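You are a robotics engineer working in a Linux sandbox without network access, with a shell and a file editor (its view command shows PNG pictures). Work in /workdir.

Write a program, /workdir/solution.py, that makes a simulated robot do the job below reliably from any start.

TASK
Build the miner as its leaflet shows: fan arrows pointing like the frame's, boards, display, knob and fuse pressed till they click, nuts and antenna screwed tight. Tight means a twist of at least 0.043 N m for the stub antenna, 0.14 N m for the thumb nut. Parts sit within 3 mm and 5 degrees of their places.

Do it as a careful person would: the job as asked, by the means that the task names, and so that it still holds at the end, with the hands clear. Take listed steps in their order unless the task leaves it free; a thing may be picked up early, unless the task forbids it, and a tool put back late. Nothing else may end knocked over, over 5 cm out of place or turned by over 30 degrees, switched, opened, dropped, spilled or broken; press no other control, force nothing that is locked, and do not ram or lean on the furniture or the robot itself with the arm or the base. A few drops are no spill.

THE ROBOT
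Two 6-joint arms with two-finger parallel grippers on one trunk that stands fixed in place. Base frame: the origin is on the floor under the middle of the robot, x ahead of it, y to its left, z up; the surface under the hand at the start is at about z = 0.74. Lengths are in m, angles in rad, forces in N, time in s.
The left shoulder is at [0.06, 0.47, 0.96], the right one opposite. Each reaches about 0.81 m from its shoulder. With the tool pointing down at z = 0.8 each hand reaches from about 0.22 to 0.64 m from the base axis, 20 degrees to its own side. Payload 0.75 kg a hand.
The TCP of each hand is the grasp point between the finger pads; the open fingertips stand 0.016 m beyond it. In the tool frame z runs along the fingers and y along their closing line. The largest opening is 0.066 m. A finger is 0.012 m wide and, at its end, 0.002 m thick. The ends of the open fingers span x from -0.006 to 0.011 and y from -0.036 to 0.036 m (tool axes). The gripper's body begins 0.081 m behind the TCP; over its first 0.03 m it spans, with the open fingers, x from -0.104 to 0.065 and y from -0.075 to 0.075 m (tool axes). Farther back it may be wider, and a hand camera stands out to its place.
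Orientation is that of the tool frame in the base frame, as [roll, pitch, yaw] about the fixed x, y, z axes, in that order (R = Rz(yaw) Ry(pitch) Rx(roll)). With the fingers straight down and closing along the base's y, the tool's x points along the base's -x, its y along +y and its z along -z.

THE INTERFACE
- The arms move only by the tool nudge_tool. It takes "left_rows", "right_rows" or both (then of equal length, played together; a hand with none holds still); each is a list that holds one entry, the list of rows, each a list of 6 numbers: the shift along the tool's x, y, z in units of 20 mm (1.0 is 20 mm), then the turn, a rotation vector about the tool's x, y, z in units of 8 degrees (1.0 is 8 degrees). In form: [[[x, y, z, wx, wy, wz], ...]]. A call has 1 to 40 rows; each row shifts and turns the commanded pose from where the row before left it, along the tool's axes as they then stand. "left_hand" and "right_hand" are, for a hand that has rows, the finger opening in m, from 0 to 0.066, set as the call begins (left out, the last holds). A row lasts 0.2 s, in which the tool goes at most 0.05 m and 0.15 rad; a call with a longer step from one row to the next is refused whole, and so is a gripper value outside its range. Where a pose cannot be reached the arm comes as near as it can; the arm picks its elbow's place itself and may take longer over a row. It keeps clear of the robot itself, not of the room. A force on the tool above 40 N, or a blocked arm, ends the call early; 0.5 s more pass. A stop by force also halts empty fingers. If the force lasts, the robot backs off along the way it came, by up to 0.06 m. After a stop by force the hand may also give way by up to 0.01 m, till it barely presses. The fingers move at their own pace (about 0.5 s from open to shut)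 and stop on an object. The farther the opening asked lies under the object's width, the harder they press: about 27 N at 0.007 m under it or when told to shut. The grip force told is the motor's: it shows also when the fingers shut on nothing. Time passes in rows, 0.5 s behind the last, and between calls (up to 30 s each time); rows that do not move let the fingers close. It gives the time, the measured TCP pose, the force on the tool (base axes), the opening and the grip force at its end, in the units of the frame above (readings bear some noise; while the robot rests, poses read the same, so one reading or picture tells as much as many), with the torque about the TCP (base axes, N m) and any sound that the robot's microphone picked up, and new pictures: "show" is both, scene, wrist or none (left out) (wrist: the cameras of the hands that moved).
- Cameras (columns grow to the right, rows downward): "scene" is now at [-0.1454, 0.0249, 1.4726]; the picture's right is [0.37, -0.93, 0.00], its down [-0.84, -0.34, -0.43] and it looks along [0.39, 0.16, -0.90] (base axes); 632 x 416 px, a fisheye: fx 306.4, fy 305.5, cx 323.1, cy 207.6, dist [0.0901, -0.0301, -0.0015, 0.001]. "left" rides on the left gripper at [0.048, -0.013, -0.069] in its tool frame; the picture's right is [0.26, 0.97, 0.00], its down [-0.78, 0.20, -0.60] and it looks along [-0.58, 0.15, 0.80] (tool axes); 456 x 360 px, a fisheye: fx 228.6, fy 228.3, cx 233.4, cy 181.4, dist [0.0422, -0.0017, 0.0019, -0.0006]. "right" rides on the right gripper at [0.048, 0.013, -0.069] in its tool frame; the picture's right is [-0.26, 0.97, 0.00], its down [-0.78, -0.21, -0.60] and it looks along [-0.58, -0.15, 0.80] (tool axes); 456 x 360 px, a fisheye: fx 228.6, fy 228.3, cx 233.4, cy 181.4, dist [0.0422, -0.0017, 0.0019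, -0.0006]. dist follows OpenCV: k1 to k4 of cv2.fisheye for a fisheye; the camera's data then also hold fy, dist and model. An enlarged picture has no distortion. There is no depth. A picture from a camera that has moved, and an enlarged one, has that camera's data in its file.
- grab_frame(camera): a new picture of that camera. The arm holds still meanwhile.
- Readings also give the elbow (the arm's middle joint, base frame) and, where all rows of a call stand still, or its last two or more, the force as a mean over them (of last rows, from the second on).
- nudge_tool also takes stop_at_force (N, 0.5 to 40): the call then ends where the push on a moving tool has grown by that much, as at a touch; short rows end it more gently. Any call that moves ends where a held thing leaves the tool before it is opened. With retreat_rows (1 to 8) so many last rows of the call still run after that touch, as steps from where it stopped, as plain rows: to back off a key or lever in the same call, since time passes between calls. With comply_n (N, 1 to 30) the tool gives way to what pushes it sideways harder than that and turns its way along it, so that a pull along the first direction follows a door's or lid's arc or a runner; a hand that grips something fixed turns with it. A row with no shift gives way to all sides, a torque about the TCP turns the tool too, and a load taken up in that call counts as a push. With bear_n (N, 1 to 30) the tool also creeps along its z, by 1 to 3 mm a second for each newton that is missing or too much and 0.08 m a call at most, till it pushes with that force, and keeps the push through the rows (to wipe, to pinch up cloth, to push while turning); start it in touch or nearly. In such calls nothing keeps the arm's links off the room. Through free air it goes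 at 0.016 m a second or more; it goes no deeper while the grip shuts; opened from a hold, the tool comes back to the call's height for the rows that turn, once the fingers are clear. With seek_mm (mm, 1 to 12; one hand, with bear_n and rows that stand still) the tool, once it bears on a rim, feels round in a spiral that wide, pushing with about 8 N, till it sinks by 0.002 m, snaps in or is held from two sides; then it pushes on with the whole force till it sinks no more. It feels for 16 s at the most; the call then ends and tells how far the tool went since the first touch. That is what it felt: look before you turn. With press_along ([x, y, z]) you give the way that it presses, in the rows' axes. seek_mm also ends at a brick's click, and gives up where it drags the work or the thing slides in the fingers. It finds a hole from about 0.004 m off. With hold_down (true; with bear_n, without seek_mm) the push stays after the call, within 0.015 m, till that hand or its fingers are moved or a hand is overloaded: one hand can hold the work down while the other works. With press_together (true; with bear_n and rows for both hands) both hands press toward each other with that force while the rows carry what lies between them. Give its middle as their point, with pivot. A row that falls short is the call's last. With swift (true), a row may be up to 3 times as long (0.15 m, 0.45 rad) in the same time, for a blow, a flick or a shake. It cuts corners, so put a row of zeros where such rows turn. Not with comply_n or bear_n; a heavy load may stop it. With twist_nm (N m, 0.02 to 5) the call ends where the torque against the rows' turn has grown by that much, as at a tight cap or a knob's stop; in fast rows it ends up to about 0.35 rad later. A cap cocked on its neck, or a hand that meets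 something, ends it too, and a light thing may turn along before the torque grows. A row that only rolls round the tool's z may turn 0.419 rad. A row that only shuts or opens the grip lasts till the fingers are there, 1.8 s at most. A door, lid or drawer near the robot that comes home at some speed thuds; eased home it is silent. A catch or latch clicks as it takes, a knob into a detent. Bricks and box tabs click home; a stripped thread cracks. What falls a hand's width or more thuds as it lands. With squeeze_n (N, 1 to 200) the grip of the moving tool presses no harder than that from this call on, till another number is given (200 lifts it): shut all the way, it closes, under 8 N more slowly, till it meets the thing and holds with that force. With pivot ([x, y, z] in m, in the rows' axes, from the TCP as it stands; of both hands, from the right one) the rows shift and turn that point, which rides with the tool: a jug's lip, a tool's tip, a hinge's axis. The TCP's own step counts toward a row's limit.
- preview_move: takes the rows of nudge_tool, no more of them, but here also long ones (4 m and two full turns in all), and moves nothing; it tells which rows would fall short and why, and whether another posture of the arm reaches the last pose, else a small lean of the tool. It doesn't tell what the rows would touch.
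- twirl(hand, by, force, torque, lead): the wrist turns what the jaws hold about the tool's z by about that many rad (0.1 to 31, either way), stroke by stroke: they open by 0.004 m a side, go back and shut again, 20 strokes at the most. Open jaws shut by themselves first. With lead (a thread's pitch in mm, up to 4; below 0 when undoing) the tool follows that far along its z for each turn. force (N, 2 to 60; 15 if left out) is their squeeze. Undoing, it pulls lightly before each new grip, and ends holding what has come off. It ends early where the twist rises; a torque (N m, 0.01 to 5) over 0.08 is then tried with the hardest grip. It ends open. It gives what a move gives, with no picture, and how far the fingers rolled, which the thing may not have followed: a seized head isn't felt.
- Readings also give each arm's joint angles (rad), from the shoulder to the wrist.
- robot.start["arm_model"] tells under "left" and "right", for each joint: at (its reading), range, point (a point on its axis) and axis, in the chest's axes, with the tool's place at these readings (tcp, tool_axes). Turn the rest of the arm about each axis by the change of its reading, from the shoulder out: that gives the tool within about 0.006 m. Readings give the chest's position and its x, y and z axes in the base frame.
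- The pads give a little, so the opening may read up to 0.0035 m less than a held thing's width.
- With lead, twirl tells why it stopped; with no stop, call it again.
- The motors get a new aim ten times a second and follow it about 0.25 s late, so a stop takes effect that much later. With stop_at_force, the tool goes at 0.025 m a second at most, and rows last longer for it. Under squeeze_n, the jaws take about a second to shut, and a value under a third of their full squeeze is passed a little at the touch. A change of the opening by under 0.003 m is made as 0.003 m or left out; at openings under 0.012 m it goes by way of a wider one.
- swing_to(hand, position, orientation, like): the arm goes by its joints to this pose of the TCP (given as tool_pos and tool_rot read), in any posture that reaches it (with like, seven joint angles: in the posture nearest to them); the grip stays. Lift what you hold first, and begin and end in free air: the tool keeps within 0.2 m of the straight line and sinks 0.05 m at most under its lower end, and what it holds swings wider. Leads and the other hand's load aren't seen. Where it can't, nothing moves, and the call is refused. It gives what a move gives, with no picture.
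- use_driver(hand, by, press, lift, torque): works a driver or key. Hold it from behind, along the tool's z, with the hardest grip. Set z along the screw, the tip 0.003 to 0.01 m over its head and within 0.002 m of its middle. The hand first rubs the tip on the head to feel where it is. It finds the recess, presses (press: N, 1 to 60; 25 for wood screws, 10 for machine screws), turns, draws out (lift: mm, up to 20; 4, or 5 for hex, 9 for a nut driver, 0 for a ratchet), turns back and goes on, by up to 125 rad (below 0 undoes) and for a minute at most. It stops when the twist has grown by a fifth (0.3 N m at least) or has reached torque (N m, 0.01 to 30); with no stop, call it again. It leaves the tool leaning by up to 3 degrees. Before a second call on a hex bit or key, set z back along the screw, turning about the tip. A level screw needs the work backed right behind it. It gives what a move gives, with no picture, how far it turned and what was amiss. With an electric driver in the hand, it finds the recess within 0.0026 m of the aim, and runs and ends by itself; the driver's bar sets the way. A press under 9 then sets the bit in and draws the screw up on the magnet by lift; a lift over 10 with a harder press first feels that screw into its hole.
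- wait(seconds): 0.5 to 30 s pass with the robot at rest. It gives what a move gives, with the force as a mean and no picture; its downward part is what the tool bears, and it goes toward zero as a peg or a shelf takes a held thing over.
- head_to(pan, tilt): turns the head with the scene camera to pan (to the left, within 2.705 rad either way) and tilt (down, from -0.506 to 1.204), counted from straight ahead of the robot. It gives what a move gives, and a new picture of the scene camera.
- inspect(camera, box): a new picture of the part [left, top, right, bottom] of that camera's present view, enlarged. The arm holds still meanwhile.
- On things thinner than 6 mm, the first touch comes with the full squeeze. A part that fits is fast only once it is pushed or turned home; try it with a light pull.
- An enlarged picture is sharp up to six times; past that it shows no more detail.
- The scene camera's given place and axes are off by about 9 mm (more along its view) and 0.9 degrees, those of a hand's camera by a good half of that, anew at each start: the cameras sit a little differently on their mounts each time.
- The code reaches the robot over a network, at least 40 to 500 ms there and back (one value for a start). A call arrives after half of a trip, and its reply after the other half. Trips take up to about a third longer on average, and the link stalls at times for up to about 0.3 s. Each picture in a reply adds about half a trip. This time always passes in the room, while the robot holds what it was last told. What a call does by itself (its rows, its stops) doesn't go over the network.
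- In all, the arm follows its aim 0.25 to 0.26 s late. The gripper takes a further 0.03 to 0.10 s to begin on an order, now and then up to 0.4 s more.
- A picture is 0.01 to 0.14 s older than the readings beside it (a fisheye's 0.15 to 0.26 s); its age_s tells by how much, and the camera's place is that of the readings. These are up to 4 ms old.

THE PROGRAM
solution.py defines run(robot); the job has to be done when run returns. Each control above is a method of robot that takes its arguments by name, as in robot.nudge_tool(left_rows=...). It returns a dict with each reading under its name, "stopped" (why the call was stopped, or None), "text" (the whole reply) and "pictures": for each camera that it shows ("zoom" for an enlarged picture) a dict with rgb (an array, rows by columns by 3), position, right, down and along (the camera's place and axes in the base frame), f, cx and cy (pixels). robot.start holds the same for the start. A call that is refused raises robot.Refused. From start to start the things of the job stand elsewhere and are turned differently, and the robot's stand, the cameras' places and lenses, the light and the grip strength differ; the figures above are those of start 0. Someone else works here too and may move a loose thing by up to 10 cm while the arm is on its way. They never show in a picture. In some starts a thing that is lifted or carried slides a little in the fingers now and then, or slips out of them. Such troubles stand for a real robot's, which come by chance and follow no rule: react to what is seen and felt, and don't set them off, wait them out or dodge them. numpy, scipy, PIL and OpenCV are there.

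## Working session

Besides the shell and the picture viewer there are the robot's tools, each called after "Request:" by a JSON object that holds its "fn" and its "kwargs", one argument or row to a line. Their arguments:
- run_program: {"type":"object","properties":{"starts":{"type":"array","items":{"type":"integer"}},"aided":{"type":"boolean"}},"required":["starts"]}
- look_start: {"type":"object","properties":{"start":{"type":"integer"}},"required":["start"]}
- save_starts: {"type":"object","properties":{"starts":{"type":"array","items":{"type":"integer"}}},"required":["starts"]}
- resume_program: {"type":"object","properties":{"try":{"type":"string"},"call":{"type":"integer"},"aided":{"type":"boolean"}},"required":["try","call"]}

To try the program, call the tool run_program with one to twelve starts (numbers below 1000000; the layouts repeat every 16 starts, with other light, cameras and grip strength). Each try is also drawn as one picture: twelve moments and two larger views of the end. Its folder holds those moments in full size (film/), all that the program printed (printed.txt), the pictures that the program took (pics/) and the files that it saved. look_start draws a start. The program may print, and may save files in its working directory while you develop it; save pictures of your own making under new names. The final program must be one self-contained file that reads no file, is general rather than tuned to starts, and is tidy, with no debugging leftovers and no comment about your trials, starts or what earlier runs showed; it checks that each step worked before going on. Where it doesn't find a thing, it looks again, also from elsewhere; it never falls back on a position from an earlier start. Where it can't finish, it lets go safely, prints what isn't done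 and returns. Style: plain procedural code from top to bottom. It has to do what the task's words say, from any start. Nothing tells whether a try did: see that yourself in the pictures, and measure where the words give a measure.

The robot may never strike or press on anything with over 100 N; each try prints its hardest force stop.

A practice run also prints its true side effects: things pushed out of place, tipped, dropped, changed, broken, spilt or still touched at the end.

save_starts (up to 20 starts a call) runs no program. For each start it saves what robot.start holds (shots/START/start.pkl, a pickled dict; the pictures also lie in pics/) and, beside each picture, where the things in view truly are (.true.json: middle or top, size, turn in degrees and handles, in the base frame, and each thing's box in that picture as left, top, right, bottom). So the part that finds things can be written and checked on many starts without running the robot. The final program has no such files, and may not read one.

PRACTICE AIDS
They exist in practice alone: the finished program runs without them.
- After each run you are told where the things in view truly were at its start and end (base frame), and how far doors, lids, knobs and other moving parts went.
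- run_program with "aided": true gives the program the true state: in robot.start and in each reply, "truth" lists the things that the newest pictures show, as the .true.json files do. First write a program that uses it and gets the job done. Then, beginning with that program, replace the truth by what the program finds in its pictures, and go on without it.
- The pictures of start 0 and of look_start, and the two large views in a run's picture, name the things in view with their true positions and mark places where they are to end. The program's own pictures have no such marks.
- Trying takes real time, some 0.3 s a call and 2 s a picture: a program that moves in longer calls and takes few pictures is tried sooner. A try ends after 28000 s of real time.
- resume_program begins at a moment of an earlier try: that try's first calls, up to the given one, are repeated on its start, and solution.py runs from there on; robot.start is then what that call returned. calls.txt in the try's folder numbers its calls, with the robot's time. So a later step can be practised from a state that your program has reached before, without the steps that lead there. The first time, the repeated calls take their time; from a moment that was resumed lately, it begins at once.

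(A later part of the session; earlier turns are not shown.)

View /workdir/dev/m.jpg

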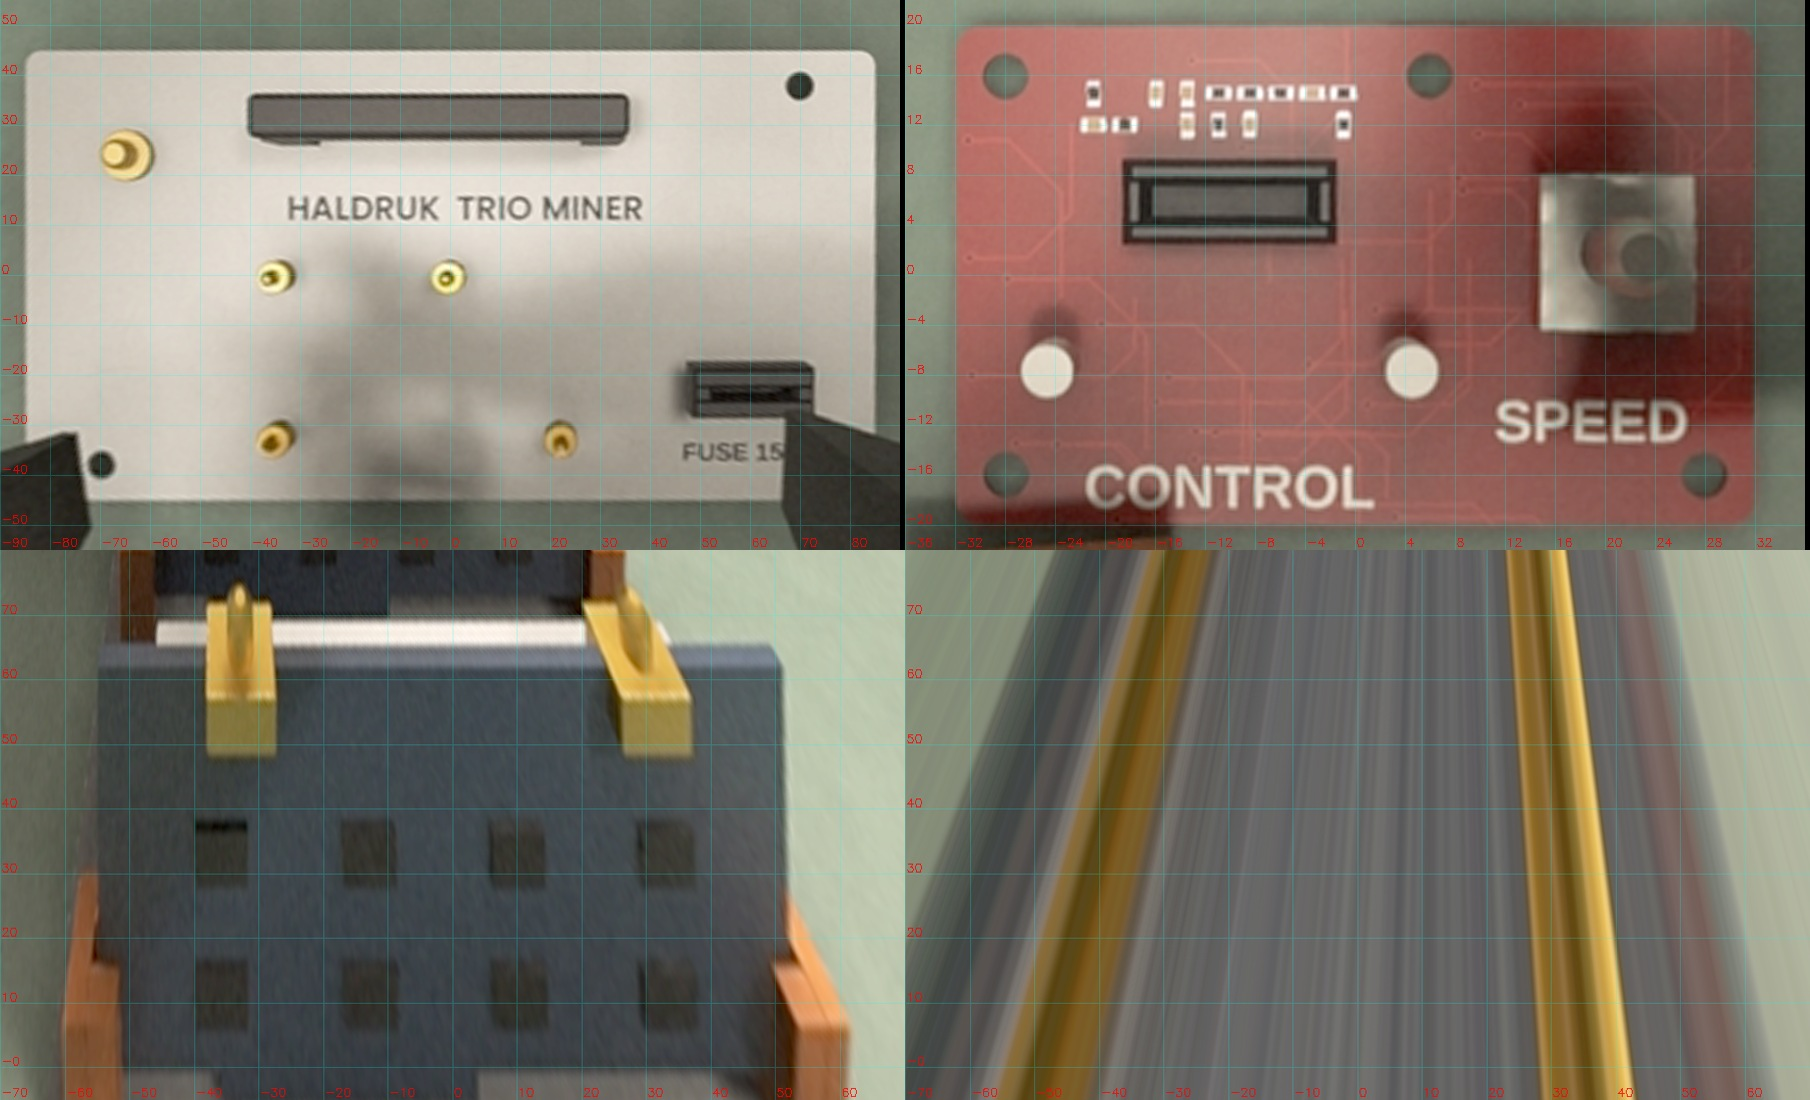

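```bash
cd /workdir && ls && wc -l src/* dev/*.py && cat src/10_math.py src/20_solids.py
```

```text
dev
pics
runs
shots
solution.py
src
start0
  103 src/10_math.py
   87 src/20_solids.py
  205 src/40_vision.py
   95 dev/base0.py
   12 dev/fit_frame.py
   76 dev/lib.py
   20 dev/mont.py
   43 dev/pmodels.py
   19 dev/rect.py
   86 dev/sfm.py
   28 dev/survey.py
  774 total
from types import SimpleNamespace as Record

import cv2
import numpy as np
from scipy.spatial.transform import Rotation

MM = 0.001
DEG = np.pi / 180
TABLE = 0.74
UP = np.array([0.0, 0.0, 1.0])


# ---------------------------------------------------------------- poses

def rx(a):
    c, s = np.cos(a), np.sin(a)
    return np.array([[1, 0, 0], [0, c, -s], [0, s, c]])


def ry(a):
    c, s = np.cos(a), np.sin(a)
    return np.array([[c, 0, s], [0, 1, 0], [-s, 0, c]])


def rz(a):
    c, s = np.cos(a), np.sin(a)
    return np.array([[c, -s, 0], [s, c, 0], [0, 0, 1]])


def exp_rot(v):
    return cv2.Rodrigues(np.asarray(v, float))[0]


def log_rot(R):
    return Rotation.from_matrix(R).as_rotvec()


def pose(p=(0, 0, 0), R=None):
    T = np.eye(4)
    T[:3, 3] = p
    if R is not None:
        T[:3, :3] = R
    return T


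def at(x=0, y=0, z=0, R=None):
    """A pose whose place is given in millimetres."""
    return pose((x * MM, y * MM, z * MM), R)


def inv(T):
    return pose(-T[:3, :3].T @ T[:3, 3], T[:3, :3].T)


def apply(T, points):
    return np.asarray(points) @ T[:3, :3].T + T[:3, 3]


def moved(T, step):
    """T shifted by step[:3] and turned about its own origin by step[3:], both in the outer axes."""
    return pose(T[:3, 3] + step[:3], exp_rot(step[3:]) @ T[:3, :3])


def shifted(T, shift):
    return pose(T[:3, 3] + shift, T[:3, :3])


def gap(A, B):
    """The step that takes pose A to pose B."""
    return np.r_[B[:3, 3] - A[:3, 3], log_rot(B[:3, :3] @ A[:3, :3].T)]


def heading(T):
    return np.arctan2(T[1, 0], T[0, 0])


def wrap(a):
    return (a + np.pi) % (2 * np.pi) - np.pi


def norm(v):
    return np.linalg.norm(v, axis=-1)


def unit(v):
    return v / (norm(v)[..., None] + 1e-12)


def spread(mm, deg, R=None):
    """The covariance of a pose from its uncertainty along and about the axes R."""
    C = np.diag(np.r_[np.ones(3) * mm * MM, np.ones(3) * deg * DEG] ** 2)
    if R is None:
        return C
    A = np.kron(np.eye(2), R)
    return A @ C @ A.T


def lever(arm):
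    """Turns a small step of a body into the step of a point that lies `arm` away on it."""
    A = np.eye(6)
    A[:3, 3:] = np.cross(arm, np.eye(3))
    return A


# ---------------------------------------------------------------- solids (given in millimetres)

def solid(colour, rings, axes="xyz", clear=False):
    """A convex body through rings of (u, v, w) corners; `axes` names what u, v and w are."""
    rings = np.array(rings, float)[:, :, [axes.index(a) for a in "xyz"]] * MM
    m, n = rings.shape[:2]
    after = np.roll(rings, -1, axis=1)
    sides = np.cross(after[1:] - rings[:-1], rings[1:] - after[:-1]).reshape(-1, 3)
    caps = np.cross(rings[[0, -1]], after[[0, -1]]).sum(1)
    normals = unit(np.vstack([sides, caps]) * 1e9)
    points = np.vstack([rings[:-1].reshape(-1, 3), rings[[0, -1], 0]])
    normals *= np.sign(((points - rings.mean((0, 1))) * normals).sum(1))[:, None]
    face = np.arange((m - 1) * n).reshape(m - 1, n)
    band = np.vstack([np.full(n, face.size), face, np.full(n, face.size + 1)])
    return Record(colour=np.array(colour, float), clear=clear, corners=rings.reshape(-1, 3),
                  normals=normals, offsets=(points * normals).sum(1),
                  starts=np.vstack([rings.reshape(-1, 3), rings[:-1].reshape(-1, 3)]),
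                  ends=np.vstack([after.reshape(-1, 3), rings[1:].reshape(-1, 3)]),
                  face_a=normals[np.r_[band[:-1].ravel(), face.ravel()]],
                  face_b=normals[np.r_[band[1:].ravel(), np.roll(face, 1, axis=1).ravel()]])


def prism(colour, outline, w0, w1, axes="xyz"):
    return solid(colour, [[(u, v, w) for u, v in outline] for w in (w0, w1)], axes)


def box(colour, x0, x1, y0, y1, z0, z1, bevel=0.0, clear=False):
    (x0, x1), (y0, y1) = sorted((x0, x1)), sorted((y0, y1))
    levels = [(z0, 0), (z1 - bevel, 0), (z1, bevel)] if bevel else [(z0, 0), (z1, 0)]
    return solid(colour, [[(x0 + b, y0 + b, z), (x1 - b, y0 + b, z), (x1 - b, y1 - b, z), (x0 + b, y1 - b, z)]
                          for z, b in levels], clear=clear)


def rounded(u, v, radius):
    """The outline of a rectangle with round corners, from its half sizes."""
    return [(su * (u - radius) + radius * np.cos(a), sv * (v - radius) + radius * np.sin(a))
            for k, (su, sv) in enumerate(((1, 1), (-1, 1), (-1, -1), (1, -1)))
            for a in (k + np.linspace(0, 1, 5)) * np.pi / 2]


def lathe(colour, u, v, profile, axes="xyz", n=20):
    """A round body about the point (u, v), from its (height, radius) profile."""
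    a = np.arange(n) * 2 * np.pi / n
    grow = 2 / (1 + np.cos(np.pi / n))
    return solid(colour, [np.c_[u + r * grow * np.cos(a), v + r * grow * np.sin(a), np.full(n, w)]
                          for w, r in profile], axes)


def spot(colour, u, v, w, radius, axes="xyz"):
    """A hole or a round mark in a face."""
    return lathe(colour, u, v, [(w - 0.03, radius), (w + 0.03, radius)], axes)


def arrow(colour, u, v, w, length, shaft, head, barb, axes="xyz"):
    u0, u1, u2 = u - length / 2, u + length / 2 - head, u + length / 2
    return [prism(colour, outline, w - 0.03, w + 0.03, axes) for outline in (
        [(u0, v - shaft), (u1, v - shaft), (u1, v + shaft), (u0, v + shaft)],
        [(u1, v - barb), (u2, v), (u1, v + barb)])]


def socket(colour, x, y, z0, z1, outer, inner, bevel):
    """Four walls about a slot; `outer` and `inner` are half sizes."""
    return ([box(colour, x - outer[0], x + outer[0], y + s * inner[1], y + s * outer[1], z0, z1, bevel) for s in (1, -1)]
            + [box(colour, x + s * inner[0], x + s * outer[0], y - inner[1] - bevel, y + inner[1] + bevel, z0, z1, bevel)
               for s in (1, -1)])


def model(solids):
    m = Record(solids=solids)
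    for name in ("starts", "ends", "face_a", "face_b", "corners"):
        setattr(m, name, np.vstack([getattr(s, name) for s in solids]))
    m.sharp = (m.face_a * m.face_b).sum(1) < 0.87
    m.edge_owner = np.repeat(np.arange(len(solids)), [len(s.starts) for s in solids])
    m.first = np.cumsum([0] + [len(s.corners) for s in solids])[:-1]
    m.low, m.high = m.corners.min(0), m.corners.max(0)
    m.middle = (m.low + m.high) / 2
    return m


def placed(m, T):
    """The solids of a model, carried to the pose T."""
    R = T[:3, :3]
    return [Record(colour=s.colour, clear=s.clear, corners=apply(T, s.corners), starts=apply(T, s.starts),
                   ends=apply(T, s.ends), normals=s.normals @ R.T, offsets=s.offsets + s.normals @ R.T @ T[:3, 3],
                   face_a=s.face_a @ R.T, face_b=s.face_b @ R.T) for s in m.solids]
```

```bash
cd /workdir && cat src/40_vision.py dev/base0.py
```

```text
# ---------------------------------------------------------------- fitting models to pictures

CHANNELS = np.array([[0.5, 0.6, 0.4], [2.0, -2.0, 0.0], [0.8, 0.8, -1.6]], np.float32)


def tones(rgb):
    """Brightness and two colour differences, on a scale that also resolves dark things."""
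    return np.sqrt(np.asarray(rgb, np.float32) / 255 + 0.004) @ CHANNELS.T


def camera_pose(picture):
    u, _, v = np.linalg.svd(np.array([picture["right"], picture["down"], picture["along"]]).T)
    return pose(picture["position"], u @ v)


def make_shot(picture, T):
    """An enlarged picture with the pose T of its camera."""
    return Record(rgb=picture["rgb"], tones=tones(cv2.GaussianBlur(picture["rgb"].astype(np.float32), (0, 0), 0.7)),
                  f=picture["f"], centre=np.array([picture["cx"], picture["cy"]]), T=T,
                  size=np.array(picture["rgb"].shape[1::-1]))


def reduced(shot, k):
    if k == 1:
        return shot
    w, h = shot.size // k
    small = cv2.resize(shot.tones[:h * k, :w * k], (int(w), int(h)), interpolation=cv2.INTER_AREA)
    return Record(tones=cv2.GaussianBlur(small, (0, 0), 0.6), f=shot.f / k, centre=(shot.centre + 0.5) / k - 0.5,
                  T=shot.T, size=np.array([w, h]))


def pixels(shot, points):
    c = apply(inv(shot.T), points)
    return shot.centre + shot.f * c[..., :2] / np.maximum(c[..., 2:], 0.005)


def rays(shot, uv):
    """Directions through pixels, scaled to one unit of depth."""
    uv = np.atleast_2d(uv)
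    return np.c_[(uv - shot.centre) / shot.f, np.ones(len(uv))] @ shot.T[:3, :3].T


def on_level(shot, uv, z):
    d = rays(shot, uv)
    return shot.T[:3, 3] + d * ((z - shot.T[2, 3]) / np.minimum(d[:, 2], -1e-3))[:, None]


def cast(scene, shot, uv):
    """Depth, expected colour and owner of what the (model, pose) pairs of a scene show at these pixels."""
    depth, owner = np.full(len(uv), np.inf), np.full(len(uv), -1)
    colour = np.tile(np.array(MAT, float), (len(uv), 1))
    world, panes = rays(shot, uv), []
    u, v = uv.T.copy()
    for k, (m, T) in enumerate(scene):
        corners = pixels(shot, apply(T, m.corners))
        low, high = np.minimum.reduceat(corners, m.first), np.maximum.reduceat(corners, m.first)
        near = np.flatnonzero((uv >= low.min(0)).all(1) & (uv <= high.max(0)).all(1))
        if not len(near):
            continue
        inside = ((u[near] >= low[:, :1]) & (u[near] <= high[:, :1]) & (v[near] >= low[:, 1:]) & (v[near] <= high[:, 1:]))
        eye, local = apply(inv(T), shot.T[:3, 3]), world[near] @ T[:3, :3]
        for j in np.flatnonzero(inside.any(1)):
            s, i = m.solids[j], near[inside[j]]
            slope = s.normals @ local[inside[j]].T
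            t = (s.offsets - s.normals @ eye)[:, None] / np.where(np.abs(slope) < 1e-9, 1e-9, slope)
            entry = np.where(slope < 0, t, -np.inf)
            t_in = entry.max(0)
            hit = (t_in < np.where(slope >= 0, t, np.inf).min(0)) & (t_in > 0) & (t_in < depth[i])
            if s.clear:
                panes.append((i[hit], t_in[hit], s.colour))
            elif hit.any():
                upward = s.normals[entry[:, hit].argmax(0)] @ T[2, :3]
                i = i[hit]
                depth[i], owner[i] = t_in[hit], k
                colour[i] = s.colour * (0.5 + 0.5 * np.maximum(upward, 0) ** 3)[:, None]
    for i, t, tint in panes:
        i = i[t < depth[i]]
        colour[i] = 0.8 * colour[i] + 0.2 * tint
    return depth, colour, owner


def edge_samples(m, T, shot, others=(), count=700, veils=()):
    """Points on the edges that the picture should show, with their normals and expected change of tone."""
    eye = apply(inv(T), shot.T[:3, 3]) - m.starts
    front_a, front_b = (m.face_a * eye).sum(1) > 0, (m.face_b * eye).sum(1) > 0
    edges = np.flatnonzero((front_a != front_b) | (front_a & m.sharp))
    a, b = pixels(shot, apply(T, m.starts[edges])), pixels(shot, apply(T, m.ends[edges]))
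    length = np.minimum(norm(b - a), 3 * shot.size[0])
    length *= (np.maximum(a, b) > 0).all(1) & (np.minimum(a, b) < shot.size).all(1)
    marks = np.arange(0.5, length.sum(), max(2.0, length.sum() / (3 * count)))
    j = np.searchsorted(np.cumsum(length), marks)
    t = 1 - (np.cumsum(length)[j] - marks) / length[j]
    points = m.starts[edges[j]] + t[:, None] * (m.ends - m.starts)[edges[j]]
    uv, normal = pixels(shot, apply(T, points)), unit((b - a)[j])[:, ::-1] * (1, -1)
    z = apply(inv(shot.T) @ T, points)[:, 2]
    keep = np.flatnonzero((uv > 3).all(1) & (uv < shot.size - 4).all(1) & (z > 0.02))
    uv, normal, z = uv[keep], normal[keep], z[keep]
    depth, colour, owner = cast([(m, T), *others, *veils], shot, np.vstack([uv, uv - 1.2 * normal, uv + 1.2 * normal]))
    before, after = tones(colour).reshape(3, -1, 3)[1:]
    change = after - before
    seen = (depth[:len(uv)] > z - 0.25 * MM - z / shot.f) & (norm(change) > 0.03)
    owner = owner.reshape(3, -1)
    seen &= (owner <= len(others)).all(0)
    seen = np.flatnonzero(seen)
    seen = seen[np.unique(np.linspace(0, len(seen) - 1, min(count, len(seen))).astype(int))]
    return Record(points=points[keep[seen]], uv=uv[seen], normal=normal[seen], change=unit(change[seen]),
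                  trust=np.minimum(norm(change[seen]) / 0.2, 1.0), edge=edges[j[keep[seen]]], t=t[keep[seen]])


def edge_candidates(e, shot, reach):
    """Where the picture has an edge across each sample: (sample, offset in pixels, strength)."""
    steps = np.arange(-reach - 2, reach + 3)
    profile = 0
    for aside in (-1.2, 0, 1.2):
        p = (e.uv + aside * e.normal[:, ::-1] * (1, -1))[:, None] + steps[:, None] * e.normal[:, None]
        profile = profile + cv2.remap(shot.tones, p.astype(np.float32), None, cv2.INTER_LINEAR,
                                      borderMode=cv2.BORDER_REPLICATE) / 3
    slope = (profile[:, 2:] - profile[:, :-2]) / 2
    along = (slope * e.change[:, None]).sum(2)
    size = np.sqrt((slope ** 2 * (1, 0.5, 0.5)).sum(2))
    left, mid, right = size[:, :-2], size[:, 1:-1], size[:, 2:]
    i, s = np.nonzero((mid > left) & (mid >= right) & (mid > 0.006))
    offset = s - reach + 0.5 * (left - right)[i, s] / (left - 2 * mid + right)[i, s]
    agree = along[i, s + 1] / norm(slope[i, s + 1])
    return i, offset, mid[i, s] ** 2 / (mid[i, s] ** 2 + 0.018 ** 2) * np.clip(0.45 + 0.65 * agree, 0.08, 1)


def edge_slopes(e, T, shot):
    """How far each sample moves along its normal, in pixels, for a step of the pose."""
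    world = apply(T, e.points)
    c = apply(inv(shot.T), world)
    g = np.c_[e.normal, -(e.normal * c[:, :2]).sum(1) / c[:, 2]] * (shot.f / c[:, 2:]) @ shot.T[:3, :3].T
    return np.c_[g, np.cross(world - T[:3, 3], g)]


def snap(m, T, shots, prior, cov, reach, others=(), veils=(), count=600):
    """One round of pulling the model's edges onto the pictures' within `reach` pixels."""
    rows, index, offset, strength, trust, total = [], [], [], [], [], 0
    for shot in shots:
        e = edge_samples(m, T, shot, others, count, veils)
        if len(e.uv):
            i, o, s = edge_candidates(e, shot, reach)
            rows.append(edge_slopes(e, T, shot))
            index.append(i + total)
            offset.append(o)
            strength.append(s)
            trust.append(e.trust)
            total += len(e.uv)
    if total < 12:
        return Record(T=T, score=0.0, info=np.zeros((6, 6)), count=total)
    J, i, offset, strength, trust = np.vstack(rows), *map(np.concatenate, (index, offset, strength, trust))
    firm, drift, step = np.linalg.inv(cov), gap(prior, T), np.zeros(6)
    share = trust * min(1.0, 150 / total)
    for width in np.r_[np.geomspace(reach / 2.2, 0.7, 9), 0.7, 0.7]:
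        match = strength * np.exp(-0.5 * ((offset - (J @ step)[i]) / width) ** 2)
        weight = match * strength / (np.bincount(i, match * strength, total)[i] + 0.15)
        info = J.T @ (J * (share * np.bincount(i, weight, total))[:, None]) / (2 * width) ** 2
        pull = J.T @ (share * np.bincount(i, weight * offset, total)) / (2 * width) ** 2
        step = np.linalg.solve(info + firm, pull - firm @ drift)
    best = np.zeros(total)
    np.maximum.at(best, i, strength * np.exp(-0.5 * (offset - (J @ step)[i]) ** 2))
    return Record(T=moved(T, step), score=best @ trust / trust.sum(), info=info, count=total)


def slide(m, T, shot, reach, others=(), veils=(), keep=1):
    """The best poses found by shifting the model's outline across the picture by up to `reach` pixels."""
    e = edge_samples(m, T, shot, others, 260, veils)
    if len(e.uv) < 12:
        return []
    if not hasattr(shot, "slopes"):
        shot.slopes = np.concatenate([cv2.Sobel(shot.tones, cv2.CV_32F, a, 1 - a) / 8 for a in (1, 0)], axis=2)
    padded = cv2.copyMakeBorder(shot.slopes, reach, reach, reach, reach, cv2.BORDER_CONSTANT)
    windows = np.lib.stride_tricks.sliding_window_view(padded, (2 * reach + 1,) * 2, (0, 1))
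    u, v = np.round(e.uv).astype(int).T
    wanted = (e.normal[:, :, None] * e.change[:, None]).reshape(-1, 6).astype(np.float32)
    along = np.maximum(np.einsum("ncij,nc->nij", windows[v, u], wanted), 0)
    score = np.tensordot(e.trust, along / (along + 0.03), 1) / e.trust.sum()
    peaks = np.argwhere(score >= cv2.dilate(score, np.ones((5, 5))))
    peaks = peaks[np.argsort(-score[tuple(peaks.T)])[:keep]]
    depth = apply(inv(shot.T) @ T, e.points)[:, 2].mean()
    return [(score[i, j], shifted(T, shot.T[:3, :2] @ (j - reach, i - reach) * depth / shot.f)) for i, j in peaks]


def fit(m, prior, cov, shots, slack, others=(), veils=()):
    """The pose of a model that is expected near `prior`, at most about `slack` millimetres off."""
    def scale(shot):
        return shot.f * MM / max(norm(apply(prior, m.middle) - shot.T[:3, 3]), 0.05)

    found = Record(T=prior)
    if slack * max(map(scale, shots)) > 6:
        wide = min(shots, key=scale)
        k = int(np.clip(np.ceil(slack * scale(wide) / 14), 1, 5))
        small = reduced(wide, k)
        starts = [T for _, T in slide(m, prior, small, int(slack * scale(small)) + 2, others, veils, 2)]
        if not starts:
            return Record(T=prior, score=0.0, info=np.zeros((6, 6)), count=0)
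        found = max((snap(m, T, [small], prior, cov, 6, others, veils, 400) for T in starts), key=lambda f: f.score)
        found = snap(m, found.T, [small], prior, cov, 4, others, veils, 400)
        if k * max(map(scale, shots)) > 2.5 * scale(wide):
            found = snap(m, found.T, [reduced(s, 2) for s in shots], prior, cov, 5, others, veils, 400)
    for reach in (6, 3):
        found = snap(m, found.T, shots, prior, cov, reach, others, veils)
    return found

import numpy as np, pickle, os, time, cv2
from scipy.spatial.transform import Rotation as Rot
np.set_printoptions(precision=4, suppress=True, linewidth=200)
def T_of(p, R):
    T = np.eye(4); T[:3,:3] = R; T[:3,3] = p; return T
def pose(r, h):
    return T_of(r[h+'_tool_pos'], Rot.from_euler('xyz', r[h+'_tool_rot']).as_matrix())
def down(yaw, tilt=0.0):
    # tool x points along heading yaw; tilt about tool y
    R = np.array([[np.cos(yaw), np.sin(yaw), 0],[np.sin(yaw), -np.cos(yaw), 0],[0,0,-1.]])
    return R @ Rot.from_rotvec([0,tilt,0]).as_matrix()
def rows_between(A, B, v=0.03, w=0.12, nmin=1):
    rv = Rot.from_matrix(A[:3,:3].T @ B[:3,:3]).as_rotvec()
    d = B[:3,3]-A[:3,3]
    n = max(nmin, int(np.ceil(np.linalg.norm(d)/v)), int(np.ceil(np.linalg.norm(rv)/w)))
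    rows=[]; R=A[:3,:3]
    for i in range(n):
        rows.append(list(R.T@d/n/0.02)+list(rv/n/np.radians(8)))
        R = R@Rot.from_rotvec(rv/n).as_matrix()
    return [[float(x) for x in r] for r in rows]
def err(A,B):
    return np.r_[(B[:3,3]-A[:3,3])*1000, np.degrees(Rot.from_matrix(B[:3,:3]@A[:3,:3].T).as_rotvec())].round(2)
def proj(p, X):
    X = np.atleast_2d(X)
    c = (X-p['position']) @ np.array([p['right'],p['down'],p['along']]).T
    if 'dist' in p:
        r = np.hypot(c[:,0],c[:,1])+1e-12; th=np.arctan2(r,c[:,2]); k=p['dist']
        td = th*(1+k[0]*th**2+k[1]*th**4+k[2]*th**6+k[3]*th**8)
        return np.c_[p['cx']+p['f']*td*c[:,0]/r, p['cy']+p['fy']*td*c[:,1]/r]
    return np.c_[p['cx']+p['f']*c[:,0]/c[:,2], p['cy']+p['f']*c[:,1]/c[:,2]]
def save(name, r):
    pickle.dump({k:v for k,v in r.items()}, open(name+'.pkl','wb'))
SG={'left':1.0,'right':-1.0}
CAM_T={'left':np.array([0.048,-0.013,-0.069]),'right':np.array([0.048,0.013,-0.069])}
def rx(a): c,s=np.cos(a),np.sin(a); return np.array([[1,0,0],[0,c,-s],[0,s,c]])
def ry(a): c,s=np.cos(a),np.sin(a); return np.array([[c,0,s],[0,1,0],[-s,0,c]])
def rz(a): c,s=np.cos(a),np.sin(a); return np.array([[c,-s,0],[s,c,0],[0,0,1]])
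LU=np.hypot(0.3,0.05955); AU=np.arctan2(0.05955,0.3)
TOOL=np.array([[0,0,1],[0,1,0],[-1,0,0.]])
def fk(h,q):
    s=SG[h]; R0=rz(-s*q[0]); R1=R0@ry(q[1]); R2=R1@ry(q[2]-np.pi/2)
    W=np.array([0.06,0.47*s,0.96])+R1@[0.05955,0,0.3]+R2@[0.3,0,0]
    R=R2@rx(-s*q[3])@ry(q[4])@rx(-s*q[5])@TOOL
    return T_of(W+0.2*R[:,2],R)
def ik(h,T):
    s=SG[h]; d=T[:3,3]-0.2*T[:3,2]-[0.06,0.47*s,0.96]; D=np.linalg.norm(d)
    if D>0.603: return None
    q0=-s*np.arctan2(d[1],d[0])
    q1=np.arctan2(np.hypot(d[0],d[1]),d[2])-np.arccos((LU**2+D*D-0.09)/(2*LU*D))-AU
    q2=np.pi-np.arccos((LU**2+0.09-D*D)/(2*LU*0.3))+AU
    M=(rz(-s*q0)@ry(q1+q2-np.pi/2)).T@T[:3,:3]@TOOL.T
    q4=np.arccos(np.clip(M[0,0],-1,1)); q3=-s*np.arctan2(M[1,0],-M[2,0]); q5=-s*np.arctan2(M[0,1],M[0,2])
    return np.array([q0,q1,q2,q3,q4,q5])
def joints(r,h): return np.delete(np.array(r[h+'_joint angles']),2)
class Arm:
    def __init__(s,robot,h):
        s.robot=robot; s.h=h; s.r=robot.start; s.C=pose(s.r,h)
    def goq(s,B,**k):
        q0=ik(s.h,s.C); q1=ik(s.h,B)
        n=max(2,int(np.ceil(np.abs(q1-q0).max()/0.085)))
        rows=[]; A=s.C
        for i in range(1,n+1):
            T=fk(s.h,q0+(q1-q0)*i/n); rows+=rows_between(A,T,v=0.045,w=0.14); A=T
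        for i in range(0,len(rows),38):
            s.r=s.robot.nudge_tool(**{s.h+'_rows':[rows[i:i+38]+[[0.]*6]*2]},**k)
        s.C=B
        return s.r
    def go(s,B,v=0.03,**k):
        s.r=s.robot.nudge_tool(**{s.h+'_rows':[rows_between(s.C,B,v=v)+[[0.]*6]]},**k); s.C=B
        return s.r
def look_pose(h,P,yaw,tilt,d):
    R=down(yaw,tilt); v=np.array([-0.3,0.075*SG[h],0.95]); v/=np.linalg.norm(v)
    return T_of(np.array(P)-R@(CAM_T[h]+d*v),R)
def okq(q): return q is not None and abs(q[5])<3.0 and 0.3<q[4]<2.15 and abs(q[3])<1.4 and q[1]<1.2 and q[2]<3.0
NV=[0]
def zoom_at(robot,cam,p,P,sz):
    uv=proj(p,np.array(P))[0]; dd=np.linalg.norm(np.array(P)-p['position']); W,H=p['rgb'].shape[1::-1]
    w=max(W/12,p['f']*sz/dd/2)
    box=[int(max(0,uv[0]-w)),int(max(0,uv[1]-w)),int(min(W,uv[0]+w)),int(min(H,uv[1]+w))]
    return robot.inspect(camera=cam,box=box)['pictures']['zoom']
def views(robot,A,name,P,size,d,yaws,tilts,zmin,zooms=((0,0,0),)*3):
    c=[]
    for y in yaws:
        for t in tilts:
            for dd in (d,d+.02,d+.04,d+.06):
                T=look_pose(A.h,P,np.radians(y),np.radians(t),dd)
                q=ik(A.h,T)
                body=np.array([[a,b,-0.081,1] for a in(-.104,.065) for b in (-.075,.075)])@T.T
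                if okq(q) and T[2,3]>zmin and body[:,2].min()>max(zmin,0.85): c.append((q[5],y,t,T,dd)); break
    for _,y,t,T,dd in sorted(c,key=lambda a:a[0]):
        A.goq(T); r=A.go(T,show='wrist'); p=r['pictures'][A.h]
        r['zooms']=[zoom_at(robot,A.h,p,np.array(P)+off,sz) for sz,off in zip(size,zooms)]
        r['tag']=(name,y,t); r['cmd']=T; r['hand']=A.h
        save(f'v{NV[0]:03d}_{name}',r); NV[0]+=1
    U=A.C.copy(); U[2,3]=max(U[2,3],0.93); A.go(U)
```

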